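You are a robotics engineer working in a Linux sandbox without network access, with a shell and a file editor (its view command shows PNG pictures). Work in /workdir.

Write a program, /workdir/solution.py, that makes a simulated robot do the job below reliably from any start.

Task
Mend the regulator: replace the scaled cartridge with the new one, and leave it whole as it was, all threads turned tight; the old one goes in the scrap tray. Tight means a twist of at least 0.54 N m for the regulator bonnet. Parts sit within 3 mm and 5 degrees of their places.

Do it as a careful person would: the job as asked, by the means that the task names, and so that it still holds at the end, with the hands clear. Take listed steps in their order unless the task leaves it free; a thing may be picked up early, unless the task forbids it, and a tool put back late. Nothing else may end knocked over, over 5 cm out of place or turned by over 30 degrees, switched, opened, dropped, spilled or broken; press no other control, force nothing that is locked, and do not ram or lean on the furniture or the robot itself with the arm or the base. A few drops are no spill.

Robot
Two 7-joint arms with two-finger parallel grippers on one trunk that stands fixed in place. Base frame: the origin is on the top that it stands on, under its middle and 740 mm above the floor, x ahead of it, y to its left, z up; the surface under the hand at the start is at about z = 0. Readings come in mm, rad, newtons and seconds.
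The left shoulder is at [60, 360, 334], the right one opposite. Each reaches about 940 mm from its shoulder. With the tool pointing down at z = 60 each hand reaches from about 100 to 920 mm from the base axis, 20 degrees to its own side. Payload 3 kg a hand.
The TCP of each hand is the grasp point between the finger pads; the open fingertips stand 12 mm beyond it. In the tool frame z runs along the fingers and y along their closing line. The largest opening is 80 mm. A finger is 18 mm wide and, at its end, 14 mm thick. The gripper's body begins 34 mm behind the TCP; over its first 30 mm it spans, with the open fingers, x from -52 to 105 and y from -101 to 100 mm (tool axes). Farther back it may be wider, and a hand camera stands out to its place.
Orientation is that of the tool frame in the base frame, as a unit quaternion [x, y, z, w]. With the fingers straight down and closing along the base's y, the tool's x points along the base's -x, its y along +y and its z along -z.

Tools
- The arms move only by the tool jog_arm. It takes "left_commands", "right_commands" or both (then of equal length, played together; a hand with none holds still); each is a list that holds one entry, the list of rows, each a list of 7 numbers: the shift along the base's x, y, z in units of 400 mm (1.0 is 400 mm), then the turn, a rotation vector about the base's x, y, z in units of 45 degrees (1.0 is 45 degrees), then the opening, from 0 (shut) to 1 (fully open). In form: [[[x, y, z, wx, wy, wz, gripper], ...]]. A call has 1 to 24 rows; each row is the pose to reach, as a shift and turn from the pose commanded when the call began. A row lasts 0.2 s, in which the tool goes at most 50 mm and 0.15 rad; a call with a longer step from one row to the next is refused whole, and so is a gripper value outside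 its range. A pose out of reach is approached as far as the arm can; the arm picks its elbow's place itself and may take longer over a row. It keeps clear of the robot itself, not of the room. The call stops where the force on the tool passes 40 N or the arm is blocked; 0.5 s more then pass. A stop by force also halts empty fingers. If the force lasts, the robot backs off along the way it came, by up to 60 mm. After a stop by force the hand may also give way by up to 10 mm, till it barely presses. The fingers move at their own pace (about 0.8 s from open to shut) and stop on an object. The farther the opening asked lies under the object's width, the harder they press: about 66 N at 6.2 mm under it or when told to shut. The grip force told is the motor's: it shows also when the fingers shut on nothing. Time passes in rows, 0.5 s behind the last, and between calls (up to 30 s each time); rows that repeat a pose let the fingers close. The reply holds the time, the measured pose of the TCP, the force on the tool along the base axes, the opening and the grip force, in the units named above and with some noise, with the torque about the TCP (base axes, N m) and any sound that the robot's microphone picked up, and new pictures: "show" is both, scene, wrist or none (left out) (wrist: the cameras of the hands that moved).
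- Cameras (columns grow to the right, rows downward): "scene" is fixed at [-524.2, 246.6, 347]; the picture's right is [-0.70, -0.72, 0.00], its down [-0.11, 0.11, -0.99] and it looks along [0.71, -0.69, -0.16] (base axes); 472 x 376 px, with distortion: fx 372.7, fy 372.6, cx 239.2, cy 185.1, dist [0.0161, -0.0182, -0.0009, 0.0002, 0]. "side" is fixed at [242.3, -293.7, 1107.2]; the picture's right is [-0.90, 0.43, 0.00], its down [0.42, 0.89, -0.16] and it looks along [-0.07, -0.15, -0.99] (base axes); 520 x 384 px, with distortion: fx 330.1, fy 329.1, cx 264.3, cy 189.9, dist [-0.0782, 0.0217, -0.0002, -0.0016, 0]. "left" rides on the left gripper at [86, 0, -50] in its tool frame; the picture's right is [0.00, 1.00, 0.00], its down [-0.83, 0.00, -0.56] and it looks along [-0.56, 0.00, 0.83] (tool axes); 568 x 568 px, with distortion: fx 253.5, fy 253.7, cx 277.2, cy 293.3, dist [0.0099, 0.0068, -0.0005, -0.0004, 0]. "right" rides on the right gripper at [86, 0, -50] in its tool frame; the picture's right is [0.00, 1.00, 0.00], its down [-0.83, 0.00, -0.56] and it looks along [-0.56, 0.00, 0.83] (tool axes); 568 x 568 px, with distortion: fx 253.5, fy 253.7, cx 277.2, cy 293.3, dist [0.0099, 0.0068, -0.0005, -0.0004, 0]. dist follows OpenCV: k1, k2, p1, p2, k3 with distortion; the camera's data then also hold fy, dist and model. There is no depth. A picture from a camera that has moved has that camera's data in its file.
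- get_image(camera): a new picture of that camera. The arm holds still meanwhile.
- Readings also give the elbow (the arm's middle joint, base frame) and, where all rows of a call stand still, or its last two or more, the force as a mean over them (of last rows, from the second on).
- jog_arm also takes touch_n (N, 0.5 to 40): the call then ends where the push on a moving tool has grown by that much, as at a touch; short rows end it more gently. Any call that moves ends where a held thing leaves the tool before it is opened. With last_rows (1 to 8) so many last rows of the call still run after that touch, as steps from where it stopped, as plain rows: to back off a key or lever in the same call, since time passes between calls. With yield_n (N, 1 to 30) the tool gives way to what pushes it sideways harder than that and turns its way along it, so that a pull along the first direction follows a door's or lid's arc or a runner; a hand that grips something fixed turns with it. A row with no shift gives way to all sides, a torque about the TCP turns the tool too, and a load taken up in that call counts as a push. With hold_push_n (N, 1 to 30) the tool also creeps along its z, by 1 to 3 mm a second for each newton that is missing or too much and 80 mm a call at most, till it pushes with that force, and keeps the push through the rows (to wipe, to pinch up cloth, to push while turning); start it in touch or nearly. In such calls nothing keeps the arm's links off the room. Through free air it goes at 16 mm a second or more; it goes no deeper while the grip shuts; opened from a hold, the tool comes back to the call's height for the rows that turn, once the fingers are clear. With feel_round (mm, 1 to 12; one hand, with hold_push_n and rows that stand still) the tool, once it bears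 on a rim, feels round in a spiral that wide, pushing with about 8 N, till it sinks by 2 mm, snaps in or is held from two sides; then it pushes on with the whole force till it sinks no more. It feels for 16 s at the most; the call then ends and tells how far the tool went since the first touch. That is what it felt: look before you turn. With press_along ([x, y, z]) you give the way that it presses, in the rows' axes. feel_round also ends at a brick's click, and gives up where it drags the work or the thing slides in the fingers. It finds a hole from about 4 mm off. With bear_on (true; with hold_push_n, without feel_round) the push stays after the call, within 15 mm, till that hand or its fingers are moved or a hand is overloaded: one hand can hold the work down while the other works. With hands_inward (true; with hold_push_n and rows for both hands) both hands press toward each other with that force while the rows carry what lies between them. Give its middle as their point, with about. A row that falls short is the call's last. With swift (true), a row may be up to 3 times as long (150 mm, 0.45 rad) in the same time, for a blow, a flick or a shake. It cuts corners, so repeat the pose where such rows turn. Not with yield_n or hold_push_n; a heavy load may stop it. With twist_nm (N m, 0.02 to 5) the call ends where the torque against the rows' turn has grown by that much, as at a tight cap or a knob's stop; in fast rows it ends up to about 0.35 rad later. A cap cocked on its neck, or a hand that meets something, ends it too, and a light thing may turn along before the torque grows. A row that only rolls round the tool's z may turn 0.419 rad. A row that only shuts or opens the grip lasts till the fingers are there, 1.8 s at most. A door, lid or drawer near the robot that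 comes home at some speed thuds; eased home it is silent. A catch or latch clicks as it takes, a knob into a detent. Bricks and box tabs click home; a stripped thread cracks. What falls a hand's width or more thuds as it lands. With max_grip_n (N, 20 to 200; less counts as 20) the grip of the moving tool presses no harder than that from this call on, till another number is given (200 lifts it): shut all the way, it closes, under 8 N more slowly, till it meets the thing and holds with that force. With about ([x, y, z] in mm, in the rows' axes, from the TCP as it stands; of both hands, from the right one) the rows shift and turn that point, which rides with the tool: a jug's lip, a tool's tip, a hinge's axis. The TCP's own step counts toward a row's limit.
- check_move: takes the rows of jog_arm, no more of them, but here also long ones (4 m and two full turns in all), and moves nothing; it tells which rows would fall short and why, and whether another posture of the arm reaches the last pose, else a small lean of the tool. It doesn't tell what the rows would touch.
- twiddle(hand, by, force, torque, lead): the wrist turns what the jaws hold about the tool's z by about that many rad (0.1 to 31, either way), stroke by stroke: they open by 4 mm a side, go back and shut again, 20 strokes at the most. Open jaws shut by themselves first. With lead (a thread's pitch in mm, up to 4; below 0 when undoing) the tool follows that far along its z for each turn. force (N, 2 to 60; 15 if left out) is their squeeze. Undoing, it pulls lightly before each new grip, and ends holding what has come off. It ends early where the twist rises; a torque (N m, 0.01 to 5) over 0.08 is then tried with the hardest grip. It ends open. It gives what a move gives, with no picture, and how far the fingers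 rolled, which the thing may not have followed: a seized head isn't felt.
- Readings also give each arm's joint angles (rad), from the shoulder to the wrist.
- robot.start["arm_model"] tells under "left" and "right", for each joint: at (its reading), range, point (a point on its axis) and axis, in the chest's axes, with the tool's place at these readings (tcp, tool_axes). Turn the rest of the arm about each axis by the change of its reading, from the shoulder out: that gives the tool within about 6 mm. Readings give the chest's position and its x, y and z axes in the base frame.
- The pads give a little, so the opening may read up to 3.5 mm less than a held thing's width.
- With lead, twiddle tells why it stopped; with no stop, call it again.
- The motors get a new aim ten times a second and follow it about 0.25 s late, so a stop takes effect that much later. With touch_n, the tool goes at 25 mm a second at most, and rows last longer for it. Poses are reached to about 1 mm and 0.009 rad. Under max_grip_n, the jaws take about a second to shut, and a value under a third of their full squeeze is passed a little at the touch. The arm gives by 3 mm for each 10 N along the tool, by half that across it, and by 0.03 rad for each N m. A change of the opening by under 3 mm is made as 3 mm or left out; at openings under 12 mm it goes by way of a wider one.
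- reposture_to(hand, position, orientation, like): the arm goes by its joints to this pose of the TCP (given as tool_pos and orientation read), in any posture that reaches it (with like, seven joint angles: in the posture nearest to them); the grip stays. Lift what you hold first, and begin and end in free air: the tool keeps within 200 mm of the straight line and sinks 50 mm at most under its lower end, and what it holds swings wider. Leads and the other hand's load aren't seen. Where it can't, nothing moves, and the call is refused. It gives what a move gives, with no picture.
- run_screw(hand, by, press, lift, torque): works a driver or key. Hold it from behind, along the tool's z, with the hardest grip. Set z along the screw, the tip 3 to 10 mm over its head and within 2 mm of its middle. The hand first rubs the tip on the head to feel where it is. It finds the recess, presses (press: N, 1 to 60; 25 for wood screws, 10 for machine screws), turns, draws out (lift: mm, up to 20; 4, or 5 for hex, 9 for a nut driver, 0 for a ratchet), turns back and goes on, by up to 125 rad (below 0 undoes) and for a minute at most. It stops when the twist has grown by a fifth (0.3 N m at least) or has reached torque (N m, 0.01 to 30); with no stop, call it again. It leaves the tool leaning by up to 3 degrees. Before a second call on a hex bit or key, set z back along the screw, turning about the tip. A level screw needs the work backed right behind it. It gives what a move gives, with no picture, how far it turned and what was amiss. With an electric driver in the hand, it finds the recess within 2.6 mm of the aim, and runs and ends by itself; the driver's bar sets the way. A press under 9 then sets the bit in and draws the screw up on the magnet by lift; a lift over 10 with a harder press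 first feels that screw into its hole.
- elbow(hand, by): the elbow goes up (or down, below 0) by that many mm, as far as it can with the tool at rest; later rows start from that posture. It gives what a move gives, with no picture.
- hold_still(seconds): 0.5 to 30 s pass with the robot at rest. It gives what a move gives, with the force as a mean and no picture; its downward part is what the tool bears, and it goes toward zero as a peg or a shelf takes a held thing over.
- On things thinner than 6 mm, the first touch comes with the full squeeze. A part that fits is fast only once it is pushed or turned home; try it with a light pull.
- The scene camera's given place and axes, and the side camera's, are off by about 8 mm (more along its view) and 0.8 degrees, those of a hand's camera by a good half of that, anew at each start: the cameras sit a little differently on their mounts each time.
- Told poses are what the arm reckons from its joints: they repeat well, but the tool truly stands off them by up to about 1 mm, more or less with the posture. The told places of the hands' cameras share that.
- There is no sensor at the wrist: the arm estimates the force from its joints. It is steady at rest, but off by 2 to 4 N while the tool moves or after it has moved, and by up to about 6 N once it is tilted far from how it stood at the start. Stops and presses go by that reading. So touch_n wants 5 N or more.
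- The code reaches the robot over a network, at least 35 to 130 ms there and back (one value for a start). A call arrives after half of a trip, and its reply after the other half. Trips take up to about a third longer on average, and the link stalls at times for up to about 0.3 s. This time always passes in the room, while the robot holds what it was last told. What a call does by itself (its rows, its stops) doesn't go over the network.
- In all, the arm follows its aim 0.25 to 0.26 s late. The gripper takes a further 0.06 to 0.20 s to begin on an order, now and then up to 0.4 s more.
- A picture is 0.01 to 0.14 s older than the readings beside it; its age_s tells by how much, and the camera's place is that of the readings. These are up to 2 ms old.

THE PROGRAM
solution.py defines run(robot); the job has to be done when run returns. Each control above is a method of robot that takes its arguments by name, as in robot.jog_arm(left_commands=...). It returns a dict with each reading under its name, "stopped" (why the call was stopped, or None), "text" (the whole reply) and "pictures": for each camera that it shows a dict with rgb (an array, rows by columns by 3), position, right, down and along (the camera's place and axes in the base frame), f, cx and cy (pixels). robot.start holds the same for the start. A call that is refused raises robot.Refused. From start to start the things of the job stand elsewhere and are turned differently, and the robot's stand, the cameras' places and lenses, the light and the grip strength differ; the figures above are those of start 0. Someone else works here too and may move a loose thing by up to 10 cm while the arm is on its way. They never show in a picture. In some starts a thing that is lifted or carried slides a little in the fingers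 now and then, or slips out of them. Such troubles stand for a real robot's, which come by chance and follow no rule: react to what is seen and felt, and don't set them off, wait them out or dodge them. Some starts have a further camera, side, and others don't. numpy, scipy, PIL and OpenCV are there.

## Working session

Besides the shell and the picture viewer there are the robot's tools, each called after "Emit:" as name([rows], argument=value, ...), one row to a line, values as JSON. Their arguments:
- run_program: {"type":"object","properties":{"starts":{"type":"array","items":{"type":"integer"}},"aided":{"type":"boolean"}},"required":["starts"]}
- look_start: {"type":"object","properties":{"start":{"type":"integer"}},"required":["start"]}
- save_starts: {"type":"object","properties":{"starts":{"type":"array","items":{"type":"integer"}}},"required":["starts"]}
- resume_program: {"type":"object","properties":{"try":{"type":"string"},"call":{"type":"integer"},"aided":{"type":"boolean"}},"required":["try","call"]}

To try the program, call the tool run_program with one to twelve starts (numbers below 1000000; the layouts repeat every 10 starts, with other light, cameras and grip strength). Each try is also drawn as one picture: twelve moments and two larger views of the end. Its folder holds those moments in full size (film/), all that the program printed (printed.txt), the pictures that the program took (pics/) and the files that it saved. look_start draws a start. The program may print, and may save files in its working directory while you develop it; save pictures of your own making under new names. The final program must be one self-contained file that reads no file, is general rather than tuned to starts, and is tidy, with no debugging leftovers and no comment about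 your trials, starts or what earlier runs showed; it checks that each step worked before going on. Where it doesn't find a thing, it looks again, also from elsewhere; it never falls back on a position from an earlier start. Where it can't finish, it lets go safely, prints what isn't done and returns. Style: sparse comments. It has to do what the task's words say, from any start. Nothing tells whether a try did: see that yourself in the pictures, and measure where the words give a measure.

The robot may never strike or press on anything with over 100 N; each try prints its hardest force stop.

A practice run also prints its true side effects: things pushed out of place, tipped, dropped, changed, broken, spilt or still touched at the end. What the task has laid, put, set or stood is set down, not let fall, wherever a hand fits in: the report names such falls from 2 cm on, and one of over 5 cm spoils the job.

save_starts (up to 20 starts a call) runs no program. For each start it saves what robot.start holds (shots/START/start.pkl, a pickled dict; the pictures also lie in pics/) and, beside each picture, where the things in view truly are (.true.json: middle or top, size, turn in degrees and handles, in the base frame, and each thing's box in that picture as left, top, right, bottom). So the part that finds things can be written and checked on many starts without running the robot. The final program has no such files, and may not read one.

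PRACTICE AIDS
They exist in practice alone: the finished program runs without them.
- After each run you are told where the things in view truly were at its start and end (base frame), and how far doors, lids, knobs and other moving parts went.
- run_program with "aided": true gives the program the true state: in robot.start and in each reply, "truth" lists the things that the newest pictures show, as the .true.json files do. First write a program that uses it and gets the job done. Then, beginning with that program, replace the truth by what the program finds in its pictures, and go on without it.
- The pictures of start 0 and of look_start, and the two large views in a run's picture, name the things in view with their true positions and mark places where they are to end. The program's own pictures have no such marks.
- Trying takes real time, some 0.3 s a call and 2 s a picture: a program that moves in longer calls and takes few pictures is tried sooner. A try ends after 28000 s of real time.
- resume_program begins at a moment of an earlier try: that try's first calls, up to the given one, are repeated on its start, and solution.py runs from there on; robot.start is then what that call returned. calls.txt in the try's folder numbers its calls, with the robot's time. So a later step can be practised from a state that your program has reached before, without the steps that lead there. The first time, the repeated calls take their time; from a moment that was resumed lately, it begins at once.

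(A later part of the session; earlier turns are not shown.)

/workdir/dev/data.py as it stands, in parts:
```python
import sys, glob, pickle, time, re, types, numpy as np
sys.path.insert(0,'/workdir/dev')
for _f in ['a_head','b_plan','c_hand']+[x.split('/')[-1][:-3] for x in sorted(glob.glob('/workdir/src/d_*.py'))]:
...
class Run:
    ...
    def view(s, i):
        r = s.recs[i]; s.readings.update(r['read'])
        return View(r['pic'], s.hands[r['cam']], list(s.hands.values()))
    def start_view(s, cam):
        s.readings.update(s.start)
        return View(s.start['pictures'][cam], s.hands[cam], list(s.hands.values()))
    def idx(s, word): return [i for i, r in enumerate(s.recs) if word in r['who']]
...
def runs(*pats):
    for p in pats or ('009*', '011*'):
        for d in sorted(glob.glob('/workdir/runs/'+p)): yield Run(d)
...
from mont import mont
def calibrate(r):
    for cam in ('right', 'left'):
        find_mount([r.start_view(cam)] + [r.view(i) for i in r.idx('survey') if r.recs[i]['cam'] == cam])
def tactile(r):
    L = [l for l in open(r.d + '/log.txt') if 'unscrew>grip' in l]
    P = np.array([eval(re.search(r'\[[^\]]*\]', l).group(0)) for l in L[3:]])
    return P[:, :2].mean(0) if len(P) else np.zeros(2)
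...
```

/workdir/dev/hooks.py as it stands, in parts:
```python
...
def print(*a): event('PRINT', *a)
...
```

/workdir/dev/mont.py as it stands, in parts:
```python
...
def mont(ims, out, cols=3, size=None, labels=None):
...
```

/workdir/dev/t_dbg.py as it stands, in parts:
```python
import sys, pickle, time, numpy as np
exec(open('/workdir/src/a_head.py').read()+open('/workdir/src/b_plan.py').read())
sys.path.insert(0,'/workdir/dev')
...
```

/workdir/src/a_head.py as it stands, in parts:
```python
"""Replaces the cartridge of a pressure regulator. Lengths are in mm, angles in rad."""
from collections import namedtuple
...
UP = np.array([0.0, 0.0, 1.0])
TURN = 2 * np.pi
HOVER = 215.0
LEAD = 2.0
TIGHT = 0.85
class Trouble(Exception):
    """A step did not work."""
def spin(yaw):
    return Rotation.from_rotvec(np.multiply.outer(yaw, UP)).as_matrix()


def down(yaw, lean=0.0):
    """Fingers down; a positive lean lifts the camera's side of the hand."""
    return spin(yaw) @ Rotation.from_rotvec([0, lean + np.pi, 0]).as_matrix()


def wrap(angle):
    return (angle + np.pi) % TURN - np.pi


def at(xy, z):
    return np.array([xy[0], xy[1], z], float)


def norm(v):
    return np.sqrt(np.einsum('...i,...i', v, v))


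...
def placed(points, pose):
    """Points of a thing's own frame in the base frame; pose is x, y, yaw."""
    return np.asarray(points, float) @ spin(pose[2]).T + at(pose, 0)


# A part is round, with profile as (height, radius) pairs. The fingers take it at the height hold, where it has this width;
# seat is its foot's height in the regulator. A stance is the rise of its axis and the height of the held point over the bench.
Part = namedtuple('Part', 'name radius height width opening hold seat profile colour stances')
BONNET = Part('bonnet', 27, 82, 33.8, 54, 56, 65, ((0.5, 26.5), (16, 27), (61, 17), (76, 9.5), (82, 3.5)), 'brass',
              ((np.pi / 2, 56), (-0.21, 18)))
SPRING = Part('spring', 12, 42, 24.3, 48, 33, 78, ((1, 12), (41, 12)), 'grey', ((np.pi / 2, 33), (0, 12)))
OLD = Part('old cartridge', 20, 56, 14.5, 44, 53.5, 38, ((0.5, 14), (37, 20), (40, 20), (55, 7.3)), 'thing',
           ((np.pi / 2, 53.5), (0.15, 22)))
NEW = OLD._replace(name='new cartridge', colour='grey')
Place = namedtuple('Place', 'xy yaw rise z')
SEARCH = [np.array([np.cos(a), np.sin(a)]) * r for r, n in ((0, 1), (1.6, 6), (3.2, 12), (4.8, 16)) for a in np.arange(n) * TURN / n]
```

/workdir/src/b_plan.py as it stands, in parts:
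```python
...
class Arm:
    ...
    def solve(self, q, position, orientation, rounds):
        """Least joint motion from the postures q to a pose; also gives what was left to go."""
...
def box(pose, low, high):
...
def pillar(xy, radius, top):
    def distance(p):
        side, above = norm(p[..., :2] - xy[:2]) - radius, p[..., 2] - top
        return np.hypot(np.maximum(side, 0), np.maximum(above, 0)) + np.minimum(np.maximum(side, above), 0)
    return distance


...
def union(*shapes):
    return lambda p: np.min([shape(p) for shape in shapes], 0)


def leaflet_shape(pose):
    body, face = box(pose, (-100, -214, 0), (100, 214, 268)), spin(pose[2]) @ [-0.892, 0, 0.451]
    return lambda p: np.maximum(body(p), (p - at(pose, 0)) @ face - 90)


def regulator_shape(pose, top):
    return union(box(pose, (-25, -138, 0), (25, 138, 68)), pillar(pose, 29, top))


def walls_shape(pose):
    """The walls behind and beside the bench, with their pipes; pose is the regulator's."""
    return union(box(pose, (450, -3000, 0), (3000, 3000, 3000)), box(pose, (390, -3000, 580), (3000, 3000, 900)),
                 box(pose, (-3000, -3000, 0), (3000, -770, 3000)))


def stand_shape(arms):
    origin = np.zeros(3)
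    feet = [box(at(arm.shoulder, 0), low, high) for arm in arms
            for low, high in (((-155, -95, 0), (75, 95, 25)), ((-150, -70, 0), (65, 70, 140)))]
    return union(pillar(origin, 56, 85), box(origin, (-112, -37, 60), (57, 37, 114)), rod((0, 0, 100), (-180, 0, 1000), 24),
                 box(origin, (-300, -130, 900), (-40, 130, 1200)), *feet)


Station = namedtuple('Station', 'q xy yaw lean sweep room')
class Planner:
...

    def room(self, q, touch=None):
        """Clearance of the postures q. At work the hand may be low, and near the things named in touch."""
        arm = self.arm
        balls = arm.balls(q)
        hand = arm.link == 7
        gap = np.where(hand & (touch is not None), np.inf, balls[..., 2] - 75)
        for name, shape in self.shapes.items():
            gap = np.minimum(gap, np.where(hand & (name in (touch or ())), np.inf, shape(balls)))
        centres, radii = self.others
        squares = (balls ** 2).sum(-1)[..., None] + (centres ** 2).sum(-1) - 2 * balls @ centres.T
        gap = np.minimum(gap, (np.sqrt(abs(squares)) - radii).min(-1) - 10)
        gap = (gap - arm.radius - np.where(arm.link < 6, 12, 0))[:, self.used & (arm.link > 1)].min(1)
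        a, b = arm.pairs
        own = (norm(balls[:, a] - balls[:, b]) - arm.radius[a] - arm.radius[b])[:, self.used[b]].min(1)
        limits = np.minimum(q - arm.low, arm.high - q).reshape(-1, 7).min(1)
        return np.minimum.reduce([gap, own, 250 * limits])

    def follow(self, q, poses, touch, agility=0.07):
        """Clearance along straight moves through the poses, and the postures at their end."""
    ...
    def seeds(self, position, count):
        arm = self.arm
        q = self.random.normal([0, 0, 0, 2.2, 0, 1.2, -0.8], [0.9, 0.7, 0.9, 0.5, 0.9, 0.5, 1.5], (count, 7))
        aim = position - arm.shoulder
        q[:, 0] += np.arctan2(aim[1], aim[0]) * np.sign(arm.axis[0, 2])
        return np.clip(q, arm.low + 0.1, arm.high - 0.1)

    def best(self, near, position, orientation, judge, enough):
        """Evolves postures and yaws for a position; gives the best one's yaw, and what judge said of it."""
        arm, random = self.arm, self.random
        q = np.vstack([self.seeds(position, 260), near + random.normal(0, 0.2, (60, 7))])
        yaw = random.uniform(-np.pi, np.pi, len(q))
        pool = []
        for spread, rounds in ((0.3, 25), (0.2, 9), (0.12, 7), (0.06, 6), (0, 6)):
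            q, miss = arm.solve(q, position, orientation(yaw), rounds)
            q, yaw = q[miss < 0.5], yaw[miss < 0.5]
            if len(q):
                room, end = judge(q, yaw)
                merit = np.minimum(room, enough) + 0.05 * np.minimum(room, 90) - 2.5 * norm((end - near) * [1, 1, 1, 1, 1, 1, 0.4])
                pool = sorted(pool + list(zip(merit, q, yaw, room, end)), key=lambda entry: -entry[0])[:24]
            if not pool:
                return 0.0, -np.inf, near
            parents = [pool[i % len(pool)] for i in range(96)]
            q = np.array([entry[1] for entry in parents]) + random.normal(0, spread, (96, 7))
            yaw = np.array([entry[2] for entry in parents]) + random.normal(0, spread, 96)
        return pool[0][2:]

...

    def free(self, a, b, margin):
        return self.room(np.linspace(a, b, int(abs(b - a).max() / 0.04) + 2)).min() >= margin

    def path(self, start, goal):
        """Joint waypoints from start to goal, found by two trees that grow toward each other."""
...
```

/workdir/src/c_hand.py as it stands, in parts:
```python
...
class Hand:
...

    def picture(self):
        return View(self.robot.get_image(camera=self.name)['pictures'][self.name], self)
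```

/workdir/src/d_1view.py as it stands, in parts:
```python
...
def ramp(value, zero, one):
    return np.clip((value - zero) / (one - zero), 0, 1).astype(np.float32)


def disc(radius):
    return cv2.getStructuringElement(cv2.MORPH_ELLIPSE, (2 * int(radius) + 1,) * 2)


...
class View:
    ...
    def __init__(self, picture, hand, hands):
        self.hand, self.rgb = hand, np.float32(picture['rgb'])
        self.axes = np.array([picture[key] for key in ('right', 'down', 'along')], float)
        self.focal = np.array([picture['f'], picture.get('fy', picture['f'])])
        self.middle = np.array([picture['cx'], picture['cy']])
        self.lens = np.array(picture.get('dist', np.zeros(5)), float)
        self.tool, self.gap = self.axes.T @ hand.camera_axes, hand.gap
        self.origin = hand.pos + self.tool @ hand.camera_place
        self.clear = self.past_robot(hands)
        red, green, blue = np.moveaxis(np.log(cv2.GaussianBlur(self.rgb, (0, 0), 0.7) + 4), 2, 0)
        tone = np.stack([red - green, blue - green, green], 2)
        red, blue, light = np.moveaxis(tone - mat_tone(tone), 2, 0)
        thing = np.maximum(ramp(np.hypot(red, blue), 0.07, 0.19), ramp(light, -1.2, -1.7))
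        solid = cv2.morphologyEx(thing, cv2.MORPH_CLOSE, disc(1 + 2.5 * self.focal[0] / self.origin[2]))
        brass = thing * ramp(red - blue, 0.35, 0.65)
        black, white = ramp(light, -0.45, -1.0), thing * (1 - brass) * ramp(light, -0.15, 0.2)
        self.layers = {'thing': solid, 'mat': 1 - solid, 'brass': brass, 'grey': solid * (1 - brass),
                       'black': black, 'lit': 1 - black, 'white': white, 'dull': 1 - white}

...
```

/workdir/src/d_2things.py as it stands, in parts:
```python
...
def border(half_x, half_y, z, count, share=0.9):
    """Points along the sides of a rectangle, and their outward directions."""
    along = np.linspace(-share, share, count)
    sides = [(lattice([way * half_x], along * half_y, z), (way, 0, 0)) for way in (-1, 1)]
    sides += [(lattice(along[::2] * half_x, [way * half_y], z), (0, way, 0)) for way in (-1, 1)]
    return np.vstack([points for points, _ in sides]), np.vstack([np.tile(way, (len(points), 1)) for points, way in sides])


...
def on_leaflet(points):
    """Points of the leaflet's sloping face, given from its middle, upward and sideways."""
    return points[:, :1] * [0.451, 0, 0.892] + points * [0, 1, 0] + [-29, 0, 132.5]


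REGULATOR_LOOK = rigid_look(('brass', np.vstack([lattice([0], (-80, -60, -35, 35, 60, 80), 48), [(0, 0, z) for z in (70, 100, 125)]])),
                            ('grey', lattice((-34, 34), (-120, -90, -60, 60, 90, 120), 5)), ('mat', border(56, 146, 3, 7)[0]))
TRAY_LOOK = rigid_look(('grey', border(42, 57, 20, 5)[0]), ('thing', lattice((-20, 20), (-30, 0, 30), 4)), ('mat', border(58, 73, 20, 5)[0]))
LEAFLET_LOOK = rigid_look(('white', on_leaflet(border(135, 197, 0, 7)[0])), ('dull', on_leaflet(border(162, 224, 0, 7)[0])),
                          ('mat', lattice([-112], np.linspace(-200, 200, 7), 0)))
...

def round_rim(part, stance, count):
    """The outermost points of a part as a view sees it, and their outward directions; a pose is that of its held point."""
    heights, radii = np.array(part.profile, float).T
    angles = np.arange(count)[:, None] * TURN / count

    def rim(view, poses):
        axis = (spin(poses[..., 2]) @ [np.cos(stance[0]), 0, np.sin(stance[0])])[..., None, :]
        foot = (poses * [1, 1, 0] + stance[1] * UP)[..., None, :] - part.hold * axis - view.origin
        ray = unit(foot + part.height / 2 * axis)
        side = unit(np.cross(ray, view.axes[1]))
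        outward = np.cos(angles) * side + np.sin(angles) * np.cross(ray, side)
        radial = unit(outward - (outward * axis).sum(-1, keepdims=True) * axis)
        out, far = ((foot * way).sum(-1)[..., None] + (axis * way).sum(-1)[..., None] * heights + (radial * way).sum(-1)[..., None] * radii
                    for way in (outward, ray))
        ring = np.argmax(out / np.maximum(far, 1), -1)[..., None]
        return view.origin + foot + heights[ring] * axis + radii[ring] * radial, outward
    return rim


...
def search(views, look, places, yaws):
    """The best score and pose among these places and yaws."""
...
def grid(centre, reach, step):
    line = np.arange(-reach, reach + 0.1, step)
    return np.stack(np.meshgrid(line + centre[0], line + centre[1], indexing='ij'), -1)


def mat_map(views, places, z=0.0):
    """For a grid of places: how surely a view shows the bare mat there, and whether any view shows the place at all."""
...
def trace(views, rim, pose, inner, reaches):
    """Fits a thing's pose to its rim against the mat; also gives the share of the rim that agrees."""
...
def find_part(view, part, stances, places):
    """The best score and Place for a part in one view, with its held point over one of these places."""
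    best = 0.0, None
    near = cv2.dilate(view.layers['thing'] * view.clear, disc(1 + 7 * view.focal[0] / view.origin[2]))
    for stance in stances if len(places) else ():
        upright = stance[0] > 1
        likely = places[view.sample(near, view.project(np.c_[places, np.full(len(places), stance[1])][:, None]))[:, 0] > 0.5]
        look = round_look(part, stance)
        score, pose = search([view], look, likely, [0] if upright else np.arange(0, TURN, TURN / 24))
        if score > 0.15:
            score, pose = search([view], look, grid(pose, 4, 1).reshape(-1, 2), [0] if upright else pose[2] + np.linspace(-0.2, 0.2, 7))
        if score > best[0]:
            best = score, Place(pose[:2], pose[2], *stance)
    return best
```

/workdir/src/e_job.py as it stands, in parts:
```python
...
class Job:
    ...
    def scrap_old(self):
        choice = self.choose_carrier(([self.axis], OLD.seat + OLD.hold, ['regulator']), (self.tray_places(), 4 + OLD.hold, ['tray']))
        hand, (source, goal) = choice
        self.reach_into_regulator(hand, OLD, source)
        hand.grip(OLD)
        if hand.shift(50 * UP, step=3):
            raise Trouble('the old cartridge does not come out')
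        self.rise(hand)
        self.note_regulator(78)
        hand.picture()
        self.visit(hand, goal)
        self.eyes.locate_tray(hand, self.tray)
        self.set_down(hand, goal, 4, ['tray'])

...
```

```bash
cd /workdir; cp -r src /tmp/src_ctx3; python3 - <<'E'
import re
def sub(f, a, b, n=1):
    s=open(f).read(); assert s.count(a)>=1, (f,a); open(f,'w').write(s.replace(a,b) if n==0 else s.replace(a,b,n))
f='src/a_head.py'
s=open(f).read()
i=s.index('# A part is round')
s=s[:i]+'''# A part is round, with profile as (height, radius) pairs. The fingers take it at the height hold, where it has this width;
# seat is its foot's height in the regulator. A stance is the rise of its axis and the height of the held point over the bench.
Part = namedtuple('Part', 'name radius height width opening hold seat profile colour stances')
BONNET = Part('bonnet', 28, 82, 33.8, 54, 56, 65, ((0.8, 27.5), (13.4, 28), (60, 17.7), (75.6, 8.9), (81.8, 3.1)), 'brass',
              ((UPRIGHT, 56), (-0.21, 18)))
SPRING = Part('spring', 12, 42, 24.3, 48, 33, 78, ((1, 12), (41, 12)), 'grey', ((UPRIGHT, 33), (0, 12)))
OLD = Part('old cartridge', 20, 56, 14.5, 44, 53.5, 38, ((-1, 13), (36.6, 19.5), (38.8, 19.4), (54.6, 8.3)), 'thing',
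           ((UPRIGHT, 53.5), (0.15, 22)))
NEW = OLD._replace(name='new cartridge', colour='grey')

# Where a part's held point is, and which way its axis runs from foot to top.
Place = namedtuple('Place', 'xy yaw rise z')


def axis_of(yaw, rise):
    return spin(yaw) @ [np.cos(rise), 0, np.sin(rise)]
'''
s=s.replace("TURN = 2 * np.pi\n","TURN = 2 * np.pi\nUPRIGHT = np.pi / 2\n")
open(f,'w').write(s)

f='src/b_plan.py'
sub(f,'''def regulator_shape(pose, top):
    return union(box(pose, (-25, -138, 0), (25, 138, 68)), pillar(pose, 29, top))
''','''def regulator_shape(pose):
    return union(box(pose, (-25, -138, 0), (25, 138, 68)), pillar(pose, 29, 78))


def part_shape(part, place):
    heights, radii = np.array(part.profile, float).T
    centres = at(place.xy, place.z) + np.outer(heights - part.hold, axis_of(place.yaw, place.rise))
    return lambda p: (norm(p[..., None, :] - centres) - radii).min(-1)
''')
s=open(f).read()
a=s.index('    def room(self, q, touch=None):'); b=s.index('        a, b = arm.pairs')
s=s[:a]+'''    def room(self, q, touch=None):
        """Clearance of the postures q. At work the hand may come close to the bench and to the things named in touch."""
        arm = self.arm
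        balls = arm.balls(q)
        centres, radii = self.others
        squares = (balls ** 2).sum(-1)[..., None] + (centres ** 2).sum(-1) - 2 * balls @ centres.T
        gaps = {name: shape(balls) - arm.radius for name, shape in self.shapes.items()}
        gaps['other arm'] = (np.sqrt(abs(squares)) - radii).min(-1) - arm.radius - 10
        gaps['bench'] = balls[..., 2] - arm.radius - (75 if touch is None else np.array([75] * 6 + [25, 0])[arm.link])
        for name in () if touch is None else gaps.keys() & {'bench', *touch}:
            gaps[name] = np.where(arm.finger | arm.load, np.inf, gaps[name] * np.where(arm.link == 7, 4, 1))
        gap = (np.min(list(gaps.values()), 0) - np.where(arm.link < 6, 12, 0))[:, self.used & (arm.link > 1)].min(1)
'''+s[b:]
a=s.index('    def best(self'); b=s.index('    def free(self')
s=s[:a]+'''    def best(self, near, position, yaw, lean, judge):
        """Evolves postures for a position, and the yaw if none is given; gives the best one's yaw and what judge said of it."""
        arm, random, loose = self.arm, self.random, yaw is None
        q = np.vstack([self.seeds(position, 260), near + random.normal(0, 0.2, (60, 7))])
        yaws = random.uniform(-np.pi, np.pi, len(q)) if loose else np.full(len(q), yaw)
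        pool = []
        for spread, rounds in ((0.3, 25), (0.2, 9), (0.12, 7), (0.06, 6), (0, 6)):
            q, miss = arm.solve(q, position, down(yaws, lean), rounds)
            q, yaws = q[miss < 0.5], yaws[miss < 0.5]
            if len(q):
                room, end = judge(q, yaws)
                merit = np.minimum(room, 35) + 0.05 * np.minimum(room, 90) - 2.5 * norm((end - near) * [1, 1, 1, 1, 1, 1, 0.4])
                pool = sorted(pool + list(zip(merit, q, yaws, room, end)), key=lambda entry: -entry[0])[:24]
            if not pool:
                return 0.0, -np.inf, near
            parents = [pool[i % len(pool)] for i in range(96)]
            q = np.array([entry[1] for entry in parents]) + random.normal(0, spread, (96, 7))
            yaws = np.array([entry[2] for entry in parents]) + random.normal(0, spread * loose, 96)
        return pool[0][2:]

    def station(self, near, position, touch, yaw=None, lean=0.0, sweep=0.0):
        """A posture from which the hand can go straight down to a position, and turn there by half of sweep either way."""
        def judge(q, yaws):
            heights = np.linspace(position[2], max(position[2], HOVER), 5)[1:]
            room, top = self.follow(q, [(at(position, z), down(yaws, lean)) for z in heights], touch)
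            for way in (-0.5, 0.5) if sweep else ():
                turns = way * np.linspace(0, sweep, int(sweep / 0.7) + 2)[1:]
                room = np.minimum(room, self.follow(q, [(position, down(yaws + turn)) for turn in turns], touch)[0])
            return np.minimum(room, self.room(top)), top
        yaw, room, q = self.best(near, position, yaw, lean, judge)
        return Station(q, position[:2], yaw, lean, sweep, room)

'''+s[b:]
open(f,'w').write(s)

f='src/d_1view.py'
sub(f,'ramp(light, -1.2, -1.7)','ramp(light, -1.5, -2.0)')
f='src/d_2things.py'
sub(f,"axis = (spin(poses[..., 2]) @ [np.cos(stance[0]), 0, np.sin(stance[0])])[..., None, :]","axis = axis_of(poses[..., 2], stance[0])[..., None, :]")
sub(f,"upright = stance[0] > 1","upright = stance[0] == UPRIGHT")
sub(f,'''def round_rim(''','''def leaflet_rim(view, pose):
    points, outward = border(148.5, 210, 0, 30)
    return placed(on_leaflet(points), pose), (on_leaflet(points + outward) - on_leaflet(points)) @ spin(pose[2]).T


def round_rim(''')
E
cat > src/d_3bench.py <<'E'


class Bench:
    """What is known of the bench and the things on it. places holds the loose parts, also those in the regulator."""
    CELL = 8

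    def __init__(self, hands):
        self.fixed = {'stand': stand_shape([hand.arm for hand in hands])}
        self.cells = grid((200, 0), 1000, self.CELL)
        self.regulator = self.tray = self.leaflet = self.bare = self.top = None
        self.places, self.stack, self.missing = {}, set(), {}

    @property
    def shapes(self):
        shapes = {**self.fixed, **{part.name: part_shape(part, place) for part, place in self.places.items()}}
        if self.regulator is not None:
            shapes['regulator'] = union(regulator_shape(self.regulator), *(shapes.pop(part.name) for part in self.stack))
            shapes['walls'] = walls_shape(self.regulator)
        if self.tray is not None:
            shapes['tray'] = box(self.tray, (-51, -66, 0), (51, 66, 26))
        if self.leaflet is not None:
            shapes['leaflet'] = leaflet_shape(self.leaflet)
        return shapes

    def apart(self, places, but=()):
        """How far places on the bench are from the known things."""
        return union(*(shape for name, shape in self.shapes.items() if name not in but))(np.insert(places, 2, 15, -1))

    def inside(self, mask):
        """How deep each cell lies in a mask."""
        return cv2.distanceTransform(np.uint8(mask), cv2.DIST_L2, 3) * self.CELL

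    def lookup(self, table, places):
        cell = np.clip(np.round((places[..., :2] - self.cells[0, 0]) / self.CELL).astype(int), 0, len(table) - 1)
        return table[cell[..., 0], cell[..., 1]]

    def put(self, part, place):
        self.take(part)
        self.places[part] = place

    def seat(self, part, foot):
        self.put(part, Place(self.regulator[:2], 0.0, UPRIGHT, foot + part.hold))
        self.stack.add(part)

    def take(self, part):
        self.places.pop(part, None)
        self.missing.pop(part, None)
        self.stack.discard(part)

    def lose(self, part, xy):
        self.take(part)
        self.missing[part] = xy

    def read(self, views):
        """Maps the bare mat and looks for the large things; True if all of them are found."""
        self.regulator = self.tray = self.leaflet = None
        self.bare, seen = mat_map(views, self.cells)
        _, labels, stats, _ = cv2.connectedComponentsWithStats(cv2.morphologyEx(np.uint8(self.bare), cv2.MORPH_OPEN, disc(2)))
        areas = stats[1:, cv2.CC_STAT_AREA]
        if not len(areas):
            return False
        mat = np.uint8(np.isin(labels, 1 + np.nonzero(areas > 0.15 * areas.max())[0]))
        self.top = cv2.fillConvexPoly(np.zeros_like(mat), cv2.convexHull(cv2.findNonZero(mat)), 1) > 0
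        depth = self.inside(self.top & ~self.bare) * seen

        def find(look, deep, yaws, least):
            score, pose = search(views, look, self.cells[(depth > deep) & (self.apart(self.cells, ['walls']) > 30)], yaws)
            near = grid(pose, 8, 4).reshape(-1, 2)
            return search(views, look, near, pose[2] + np.linspace(-0.1, 0.1, 5))[1] if score > least else None
        self.regulator = find(REGULATOR_LOOK, 25, np.arange(24) * np.pi / 24 - np.pi / 2, 0.36)
        self.leaflet = find(LEAFLET_LOOK, 50, np.arange(48) * TURN / 48, 0.25)
        if self.leaflet is not None:
            self.leaflet = trace(views, leaflet_rim, self.leaflet, 'white', (12, 6, 4))[0]
            if self.regulator is not None and (self.leaflet - self.regulator)[:2] @ axis_of(self.regulator[2], 0)[:2] < 0:
                self.regulator[2] += np.pi
        self.tray = find(TRAY_LOOK, 25, np.arange(12) * np.pi / 12, 0.55)
        return all(pose is not None for pose in (self.regulator, self.tray, self.leaflet))

    def note_clutter(self):
        """Whatever else covers the mat counts as a low obstacle."""
        unknown = self.top & ~self.bare & (self.apart(self.cells) > 20) & (norm(self.cells - self.places[NEW].xy) > 60)
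        side = self.inside(~cv2.morphologyEx(np.uint8(unknown), cv2.MORPH_OPEN, np.ones((2, 2))).astype(bool)) - self.CELL / 2
        self.fixed['clutter'] = lambda p: np.hypot(np.maximum(self.lookup(side, p), 0), np.maximum(p[..., 2] - 28, 0))

    def see_regulator(self, views):
        """Places the regulator more closely by its base plate."""
        places = grid(self.regulator, 16, 2).reshape(-1, 2)
        _, pose = search(views, REGULATOR_LOOK, places, self.regulator[2] + np.linspace(-0.1, 0.1, 5))
        pose, share = trace(views, plate_rim, pose, 'grey', (14, 8, 4, 3))
        if share < 0.15 or norm(pose[:2] - self.regulator[:2]) > 25:
            raise Trouble('the regulator is not seen clearly')
        self.move_regulator(pose)

    def move_regulator(self, pose):
        self.regulator = pose
        for part in self.stack:
            self.places[part] = self.places[part]._replace(xy=pose[:2])

    def see_tray(self, view):
        """Gives how far the tray has moved."""
        places = grid(self.tray, 132, 4).reshape(-1, 2)
        score, pose = search([view], TRAY_LOOK, places, self.tray[2] + np.linspace(-0.75, 0.75, 13))
        if score < 0.3:
            raise Trouble('the scrap tray is not where it was')
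        moved, self.tray = norm(pose[:2] - self.tray[:2]), pose
        return moved

    def see_part(self, view, part, stances, places):
        """The Place of a part, if the view shows it at one of these places."""
        places = places[self.lookup(self.top, places) & (self.apart(places, [part.name, 'clutter']) > 5)]
        score, place = find_part(view, part, stances, places)
        return place if score > 0.3 else None

    def is_bare(self, view, xy):
        mat, seen = mat_map([view], grid(xy, 40, 5))
        return (seen & ~mat).mean() < 0.12

    def spots(self, hands):
        """Places to park a part, those first that have the most free room round them for these hands."""
        shapes = self.shapes
        cells = self.cells[::2, ::2][((self.inside(self.bare) > 60) & (self.apart(self.cells) > 60))[::2, ::2]]
        tall = union(*(shapes[name] for name in ('stand', 'walls', 'leaflet') if name in shapes))
        ease = [tall(np.insert(cells, 2, 150, 1)) - 110, self.apart(cells) - 10, self.lookup(self.inside(self.top), cells)]
        for hand in hands:
            reach = norm(cells - hand.arm.shoulder[:2])
            ease += [reach - 260, 800 - reach]
        return cells[np.argsort(norm(cells - self.regulator[:2]) / 20 - np.minimum(np.min(ease, 0), 115))]
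E
cat > /tmp/b1.py <<'E'
import sys; sys.path.insert(0,'/workdir/dev')
from data import *
ims=[]
for r in runs():
    calibrate(r); t=time.time()
    V=[r.start_view(c) for c in ('right','left')]+[r.view(i) for i in r.idx('survey')]
    H=list(r.hands.values()); b=Bench(H); ok=b.read(V)
    d=lambda p,q: None if p is None else np.r_[p[:2]-q[:2],np.degrees(wrap(2*(p[2]-q[2]))/2)].round(0)
    print(r.n,ok,d(b.regulator,r.reg),round(np.cos(b.regulator[2]-r.reg[2])),d(b.tray,r.tray+[0,0,np.pi/2]),d(b.leaflet,r.leaf),'%.1fs'%(time.time()-t),end=' ')
    for p in (OLD,SPRING,BONNET): b.seat(p,p.seat)
    b.put(NEW,Place(r.new,0,UPRIGHT,53.5)); b.note_clutter()
    i=r.idx('unscrew>reach_into_regulator>calibrate') or r.idx('calibrate')[:3]
    b.see_regulator([r.view(k) for k in i[:2]]); print('hover',(b.regulator[:2]-tactile(r)).round(1),end=' ')
    for k in r.idx('locate_tray'):
        b.see_tray(r.view(k)); print('tray',d(b.tray,r.tray+[0,0,np.pi/2]),end=' ')
    for k in r.idx('park'):
        v=r.view(k); print('bare',b.is_bare(v,v.hand.pos),end=' ')
    print()
    im=np.dstack([(b.fixed['clutter'](np.insert(b.cells,2,0,-1))<1)*255,b.bare*120,(b.apart(b.cells,['clutter'])<0)*200]).astype(np.uint8)
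    im=cv2.resize(im,None,fx=3,fy=3,interpolation=cv2.INTER_NEAREST)
    for h,c in zip(H,((0,255,255),(255,255,255))):
        S=b.spots([h]); 
        for k,s in enumerate(S[:25]): cv2.circle(im,tuple((((s-b.cells[0,0])/8+.5)*3).astype(int)[::-1]),5 if k==0 else 1,c,-1)
    ims.append(im[170:620,30:720][::-1,::-1].copy())
mont(ims[:12],'view/m1.png',3,600)
E
python3 - <<'E'
s=open('/workdir/src/c_hand.py').read()
a=s.index('    def picture(self):')
s=s[:a].rstrip()+'\n'
open('/workdir/src/c_hand.py','w').write(s)
E
python3 /tmp/b1.py
```

```text
0 True [ 1. -4.  0.] 1 [ 0.  0. -0.] [2. 2. 0.] 2.4s Traceback (most recent call last):
  File "/tmp/b1.py", line 13, in <module>
    b.see_regulator([r.view(k) for k in i[:2]]); print('hover',(b.regulator[:2]-tactile(r)).round(1),end=' ')
                                                                                ~~~~~~~^^^
  File "/workdir/dev/data.py", line 41, in tactile
    L = [l for l in open(r.d + '/log.txt') if 'unscrew>grip' in l]
                    ~~~~^^^^^^^^^^^^^^^^^^
FileNotFoundError: [Errno 2] No such file or directory: '/workdir/runs/009_start0/log.txt'
```

View /workdir/view/m1.png

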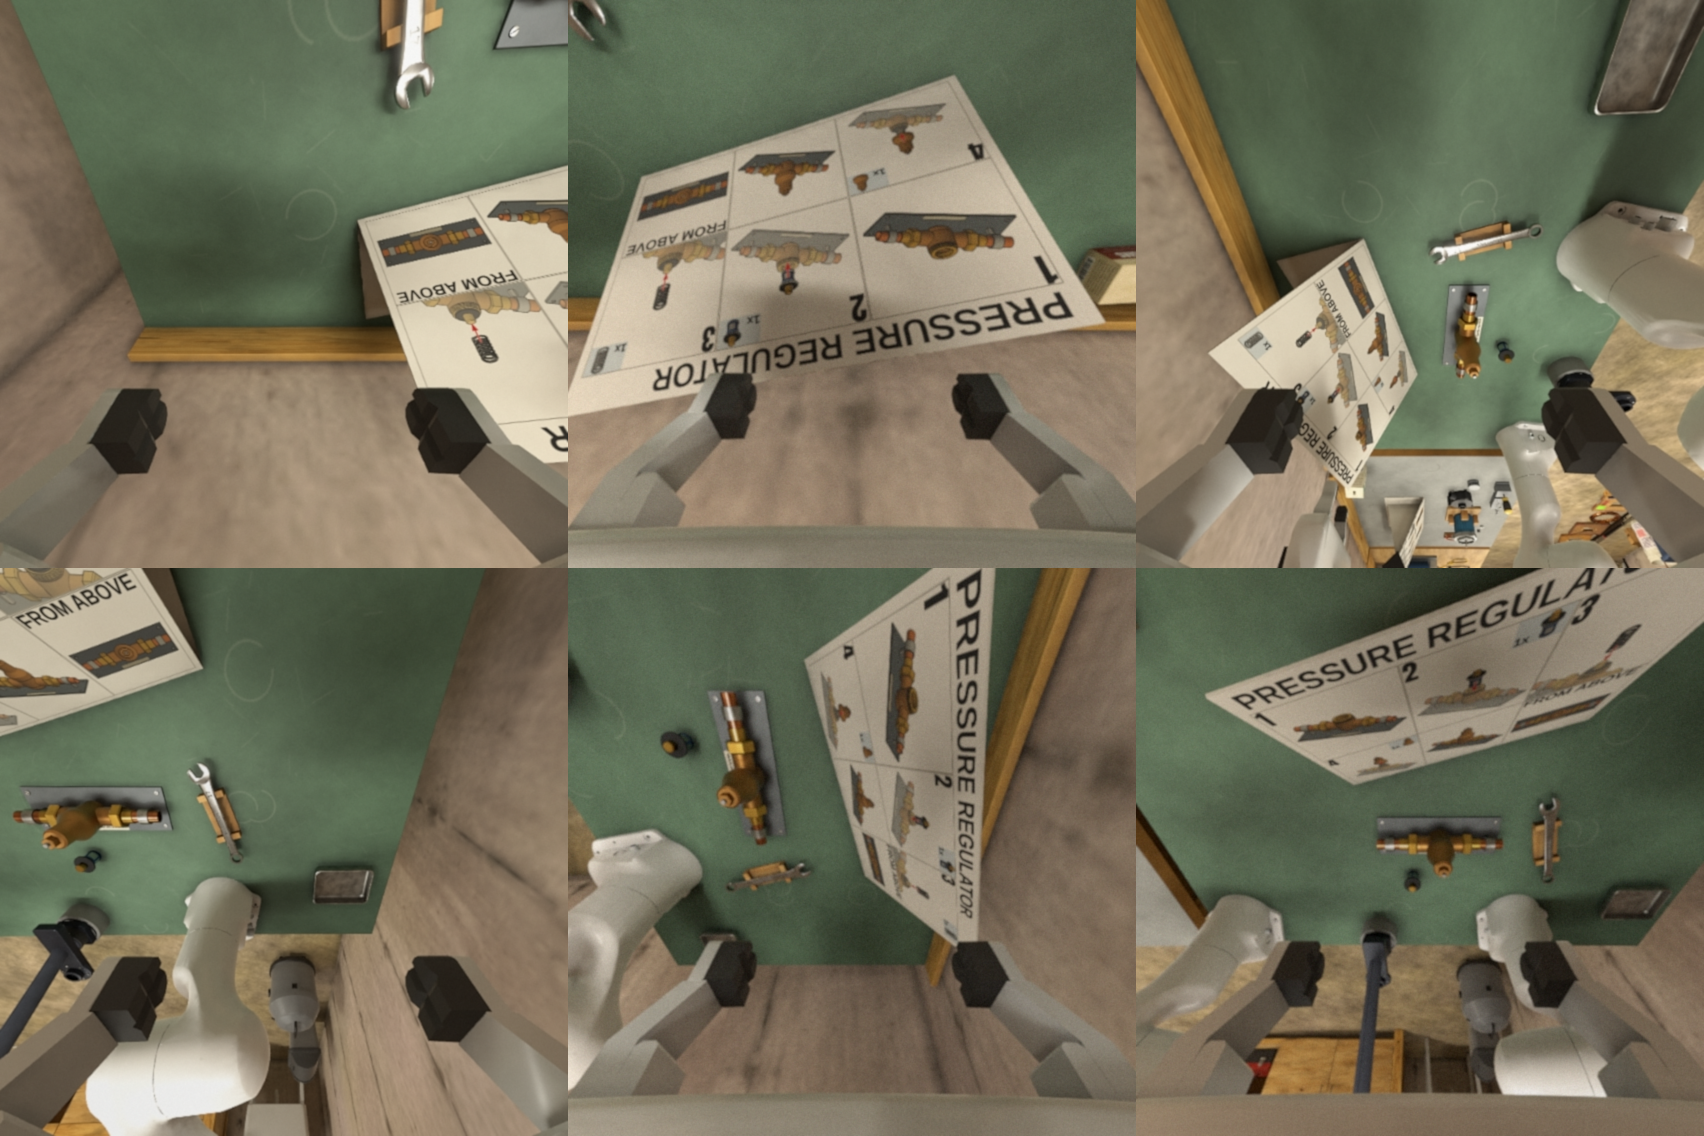

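```bash
cd /workdir; sed -i "s/for r in runs():/for r in runs('011*'):/" /tmp/b1.py; python3 /tmp/b1.py
```

```text
22 True [-1.  4.  0.] 1 [ 2.  8. -0.] [-5.  9.  1.] 2.5s hover [0.7 0.7] bare True 
23 True [-5. -2.  0.] 1 [-4. -3.  1.] [  3. -19.   1.] 2.7s hover [-0.5  0.7] tray [-4.  1.  1.] bare True bare True 
24 True [-5.  2.  0.] 1 [-1. -1. -0.] [-6.  2. -0.] 2.7s hover [ 0.2 -1.6] tray [-5. -1. -0.] bare True bare True 
25 True [-5. -6.  0.] 1 [-1.  0.  3.] [ 3.  5. -1.] 2.6s hover [-0.1  1.2] tray [-1. -4. -4.] bare True bare True 
26 True [-1. -2.  0.] 1 [0. 0. 3.] [-6.  1. -1.] 2.5s hover [ 0.3 -0.5] tray [-4.  0.  3.] bare True bare True 
27 True [-7.  2.  0.] 1 [-2.  2.  0.] [-40. -10.   4.] 2.2s hover [-1.1  0.8] tray [2. 6. 0.] bare True bare True 
28 True [-3.  0.  0.] 1 [-4.  3. -0.] [-4.  5.  0.] 2.2s hover [0.3 0.6] tray [-4.  7. -7.] bare True bare True 
29 True [ 1. -4.  0.] 1 [-1.  5. -3.] [0. 2. 0.] 3.0s hover [-0.5  0.6] tray [ 3.  5. -3.] bare True bare True 
30 True [-3.  4.  0.] 1 [-4.  0. -0.] [-5.  6. -0.] 2.3s hover [-0.3  0.8] tray [ 0.  0. -7.] bare True bare True 
31 True [-1. -2.  3.] 1 [ 1.  2. -1.] [-2. -2. -0.] 2.5s hover [ 0.2 -0.3] tray [ 1. -2.  6.] bare True bare True 
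33 True [3. 2. 0.] 1 [ 4.  1. -2.] [-7.  5.  0.] 2.5s hover [0.9 1.1] tray [ 0. -3.  5.] bare True bare True 
37 True [ 1.  2. -3.] 1 [ 2. -2. -3.] [-37.  -2.   5.] 2.2s hover [-0.8  0.1] tray [-2. -6. -3.] bare True bare True 
```

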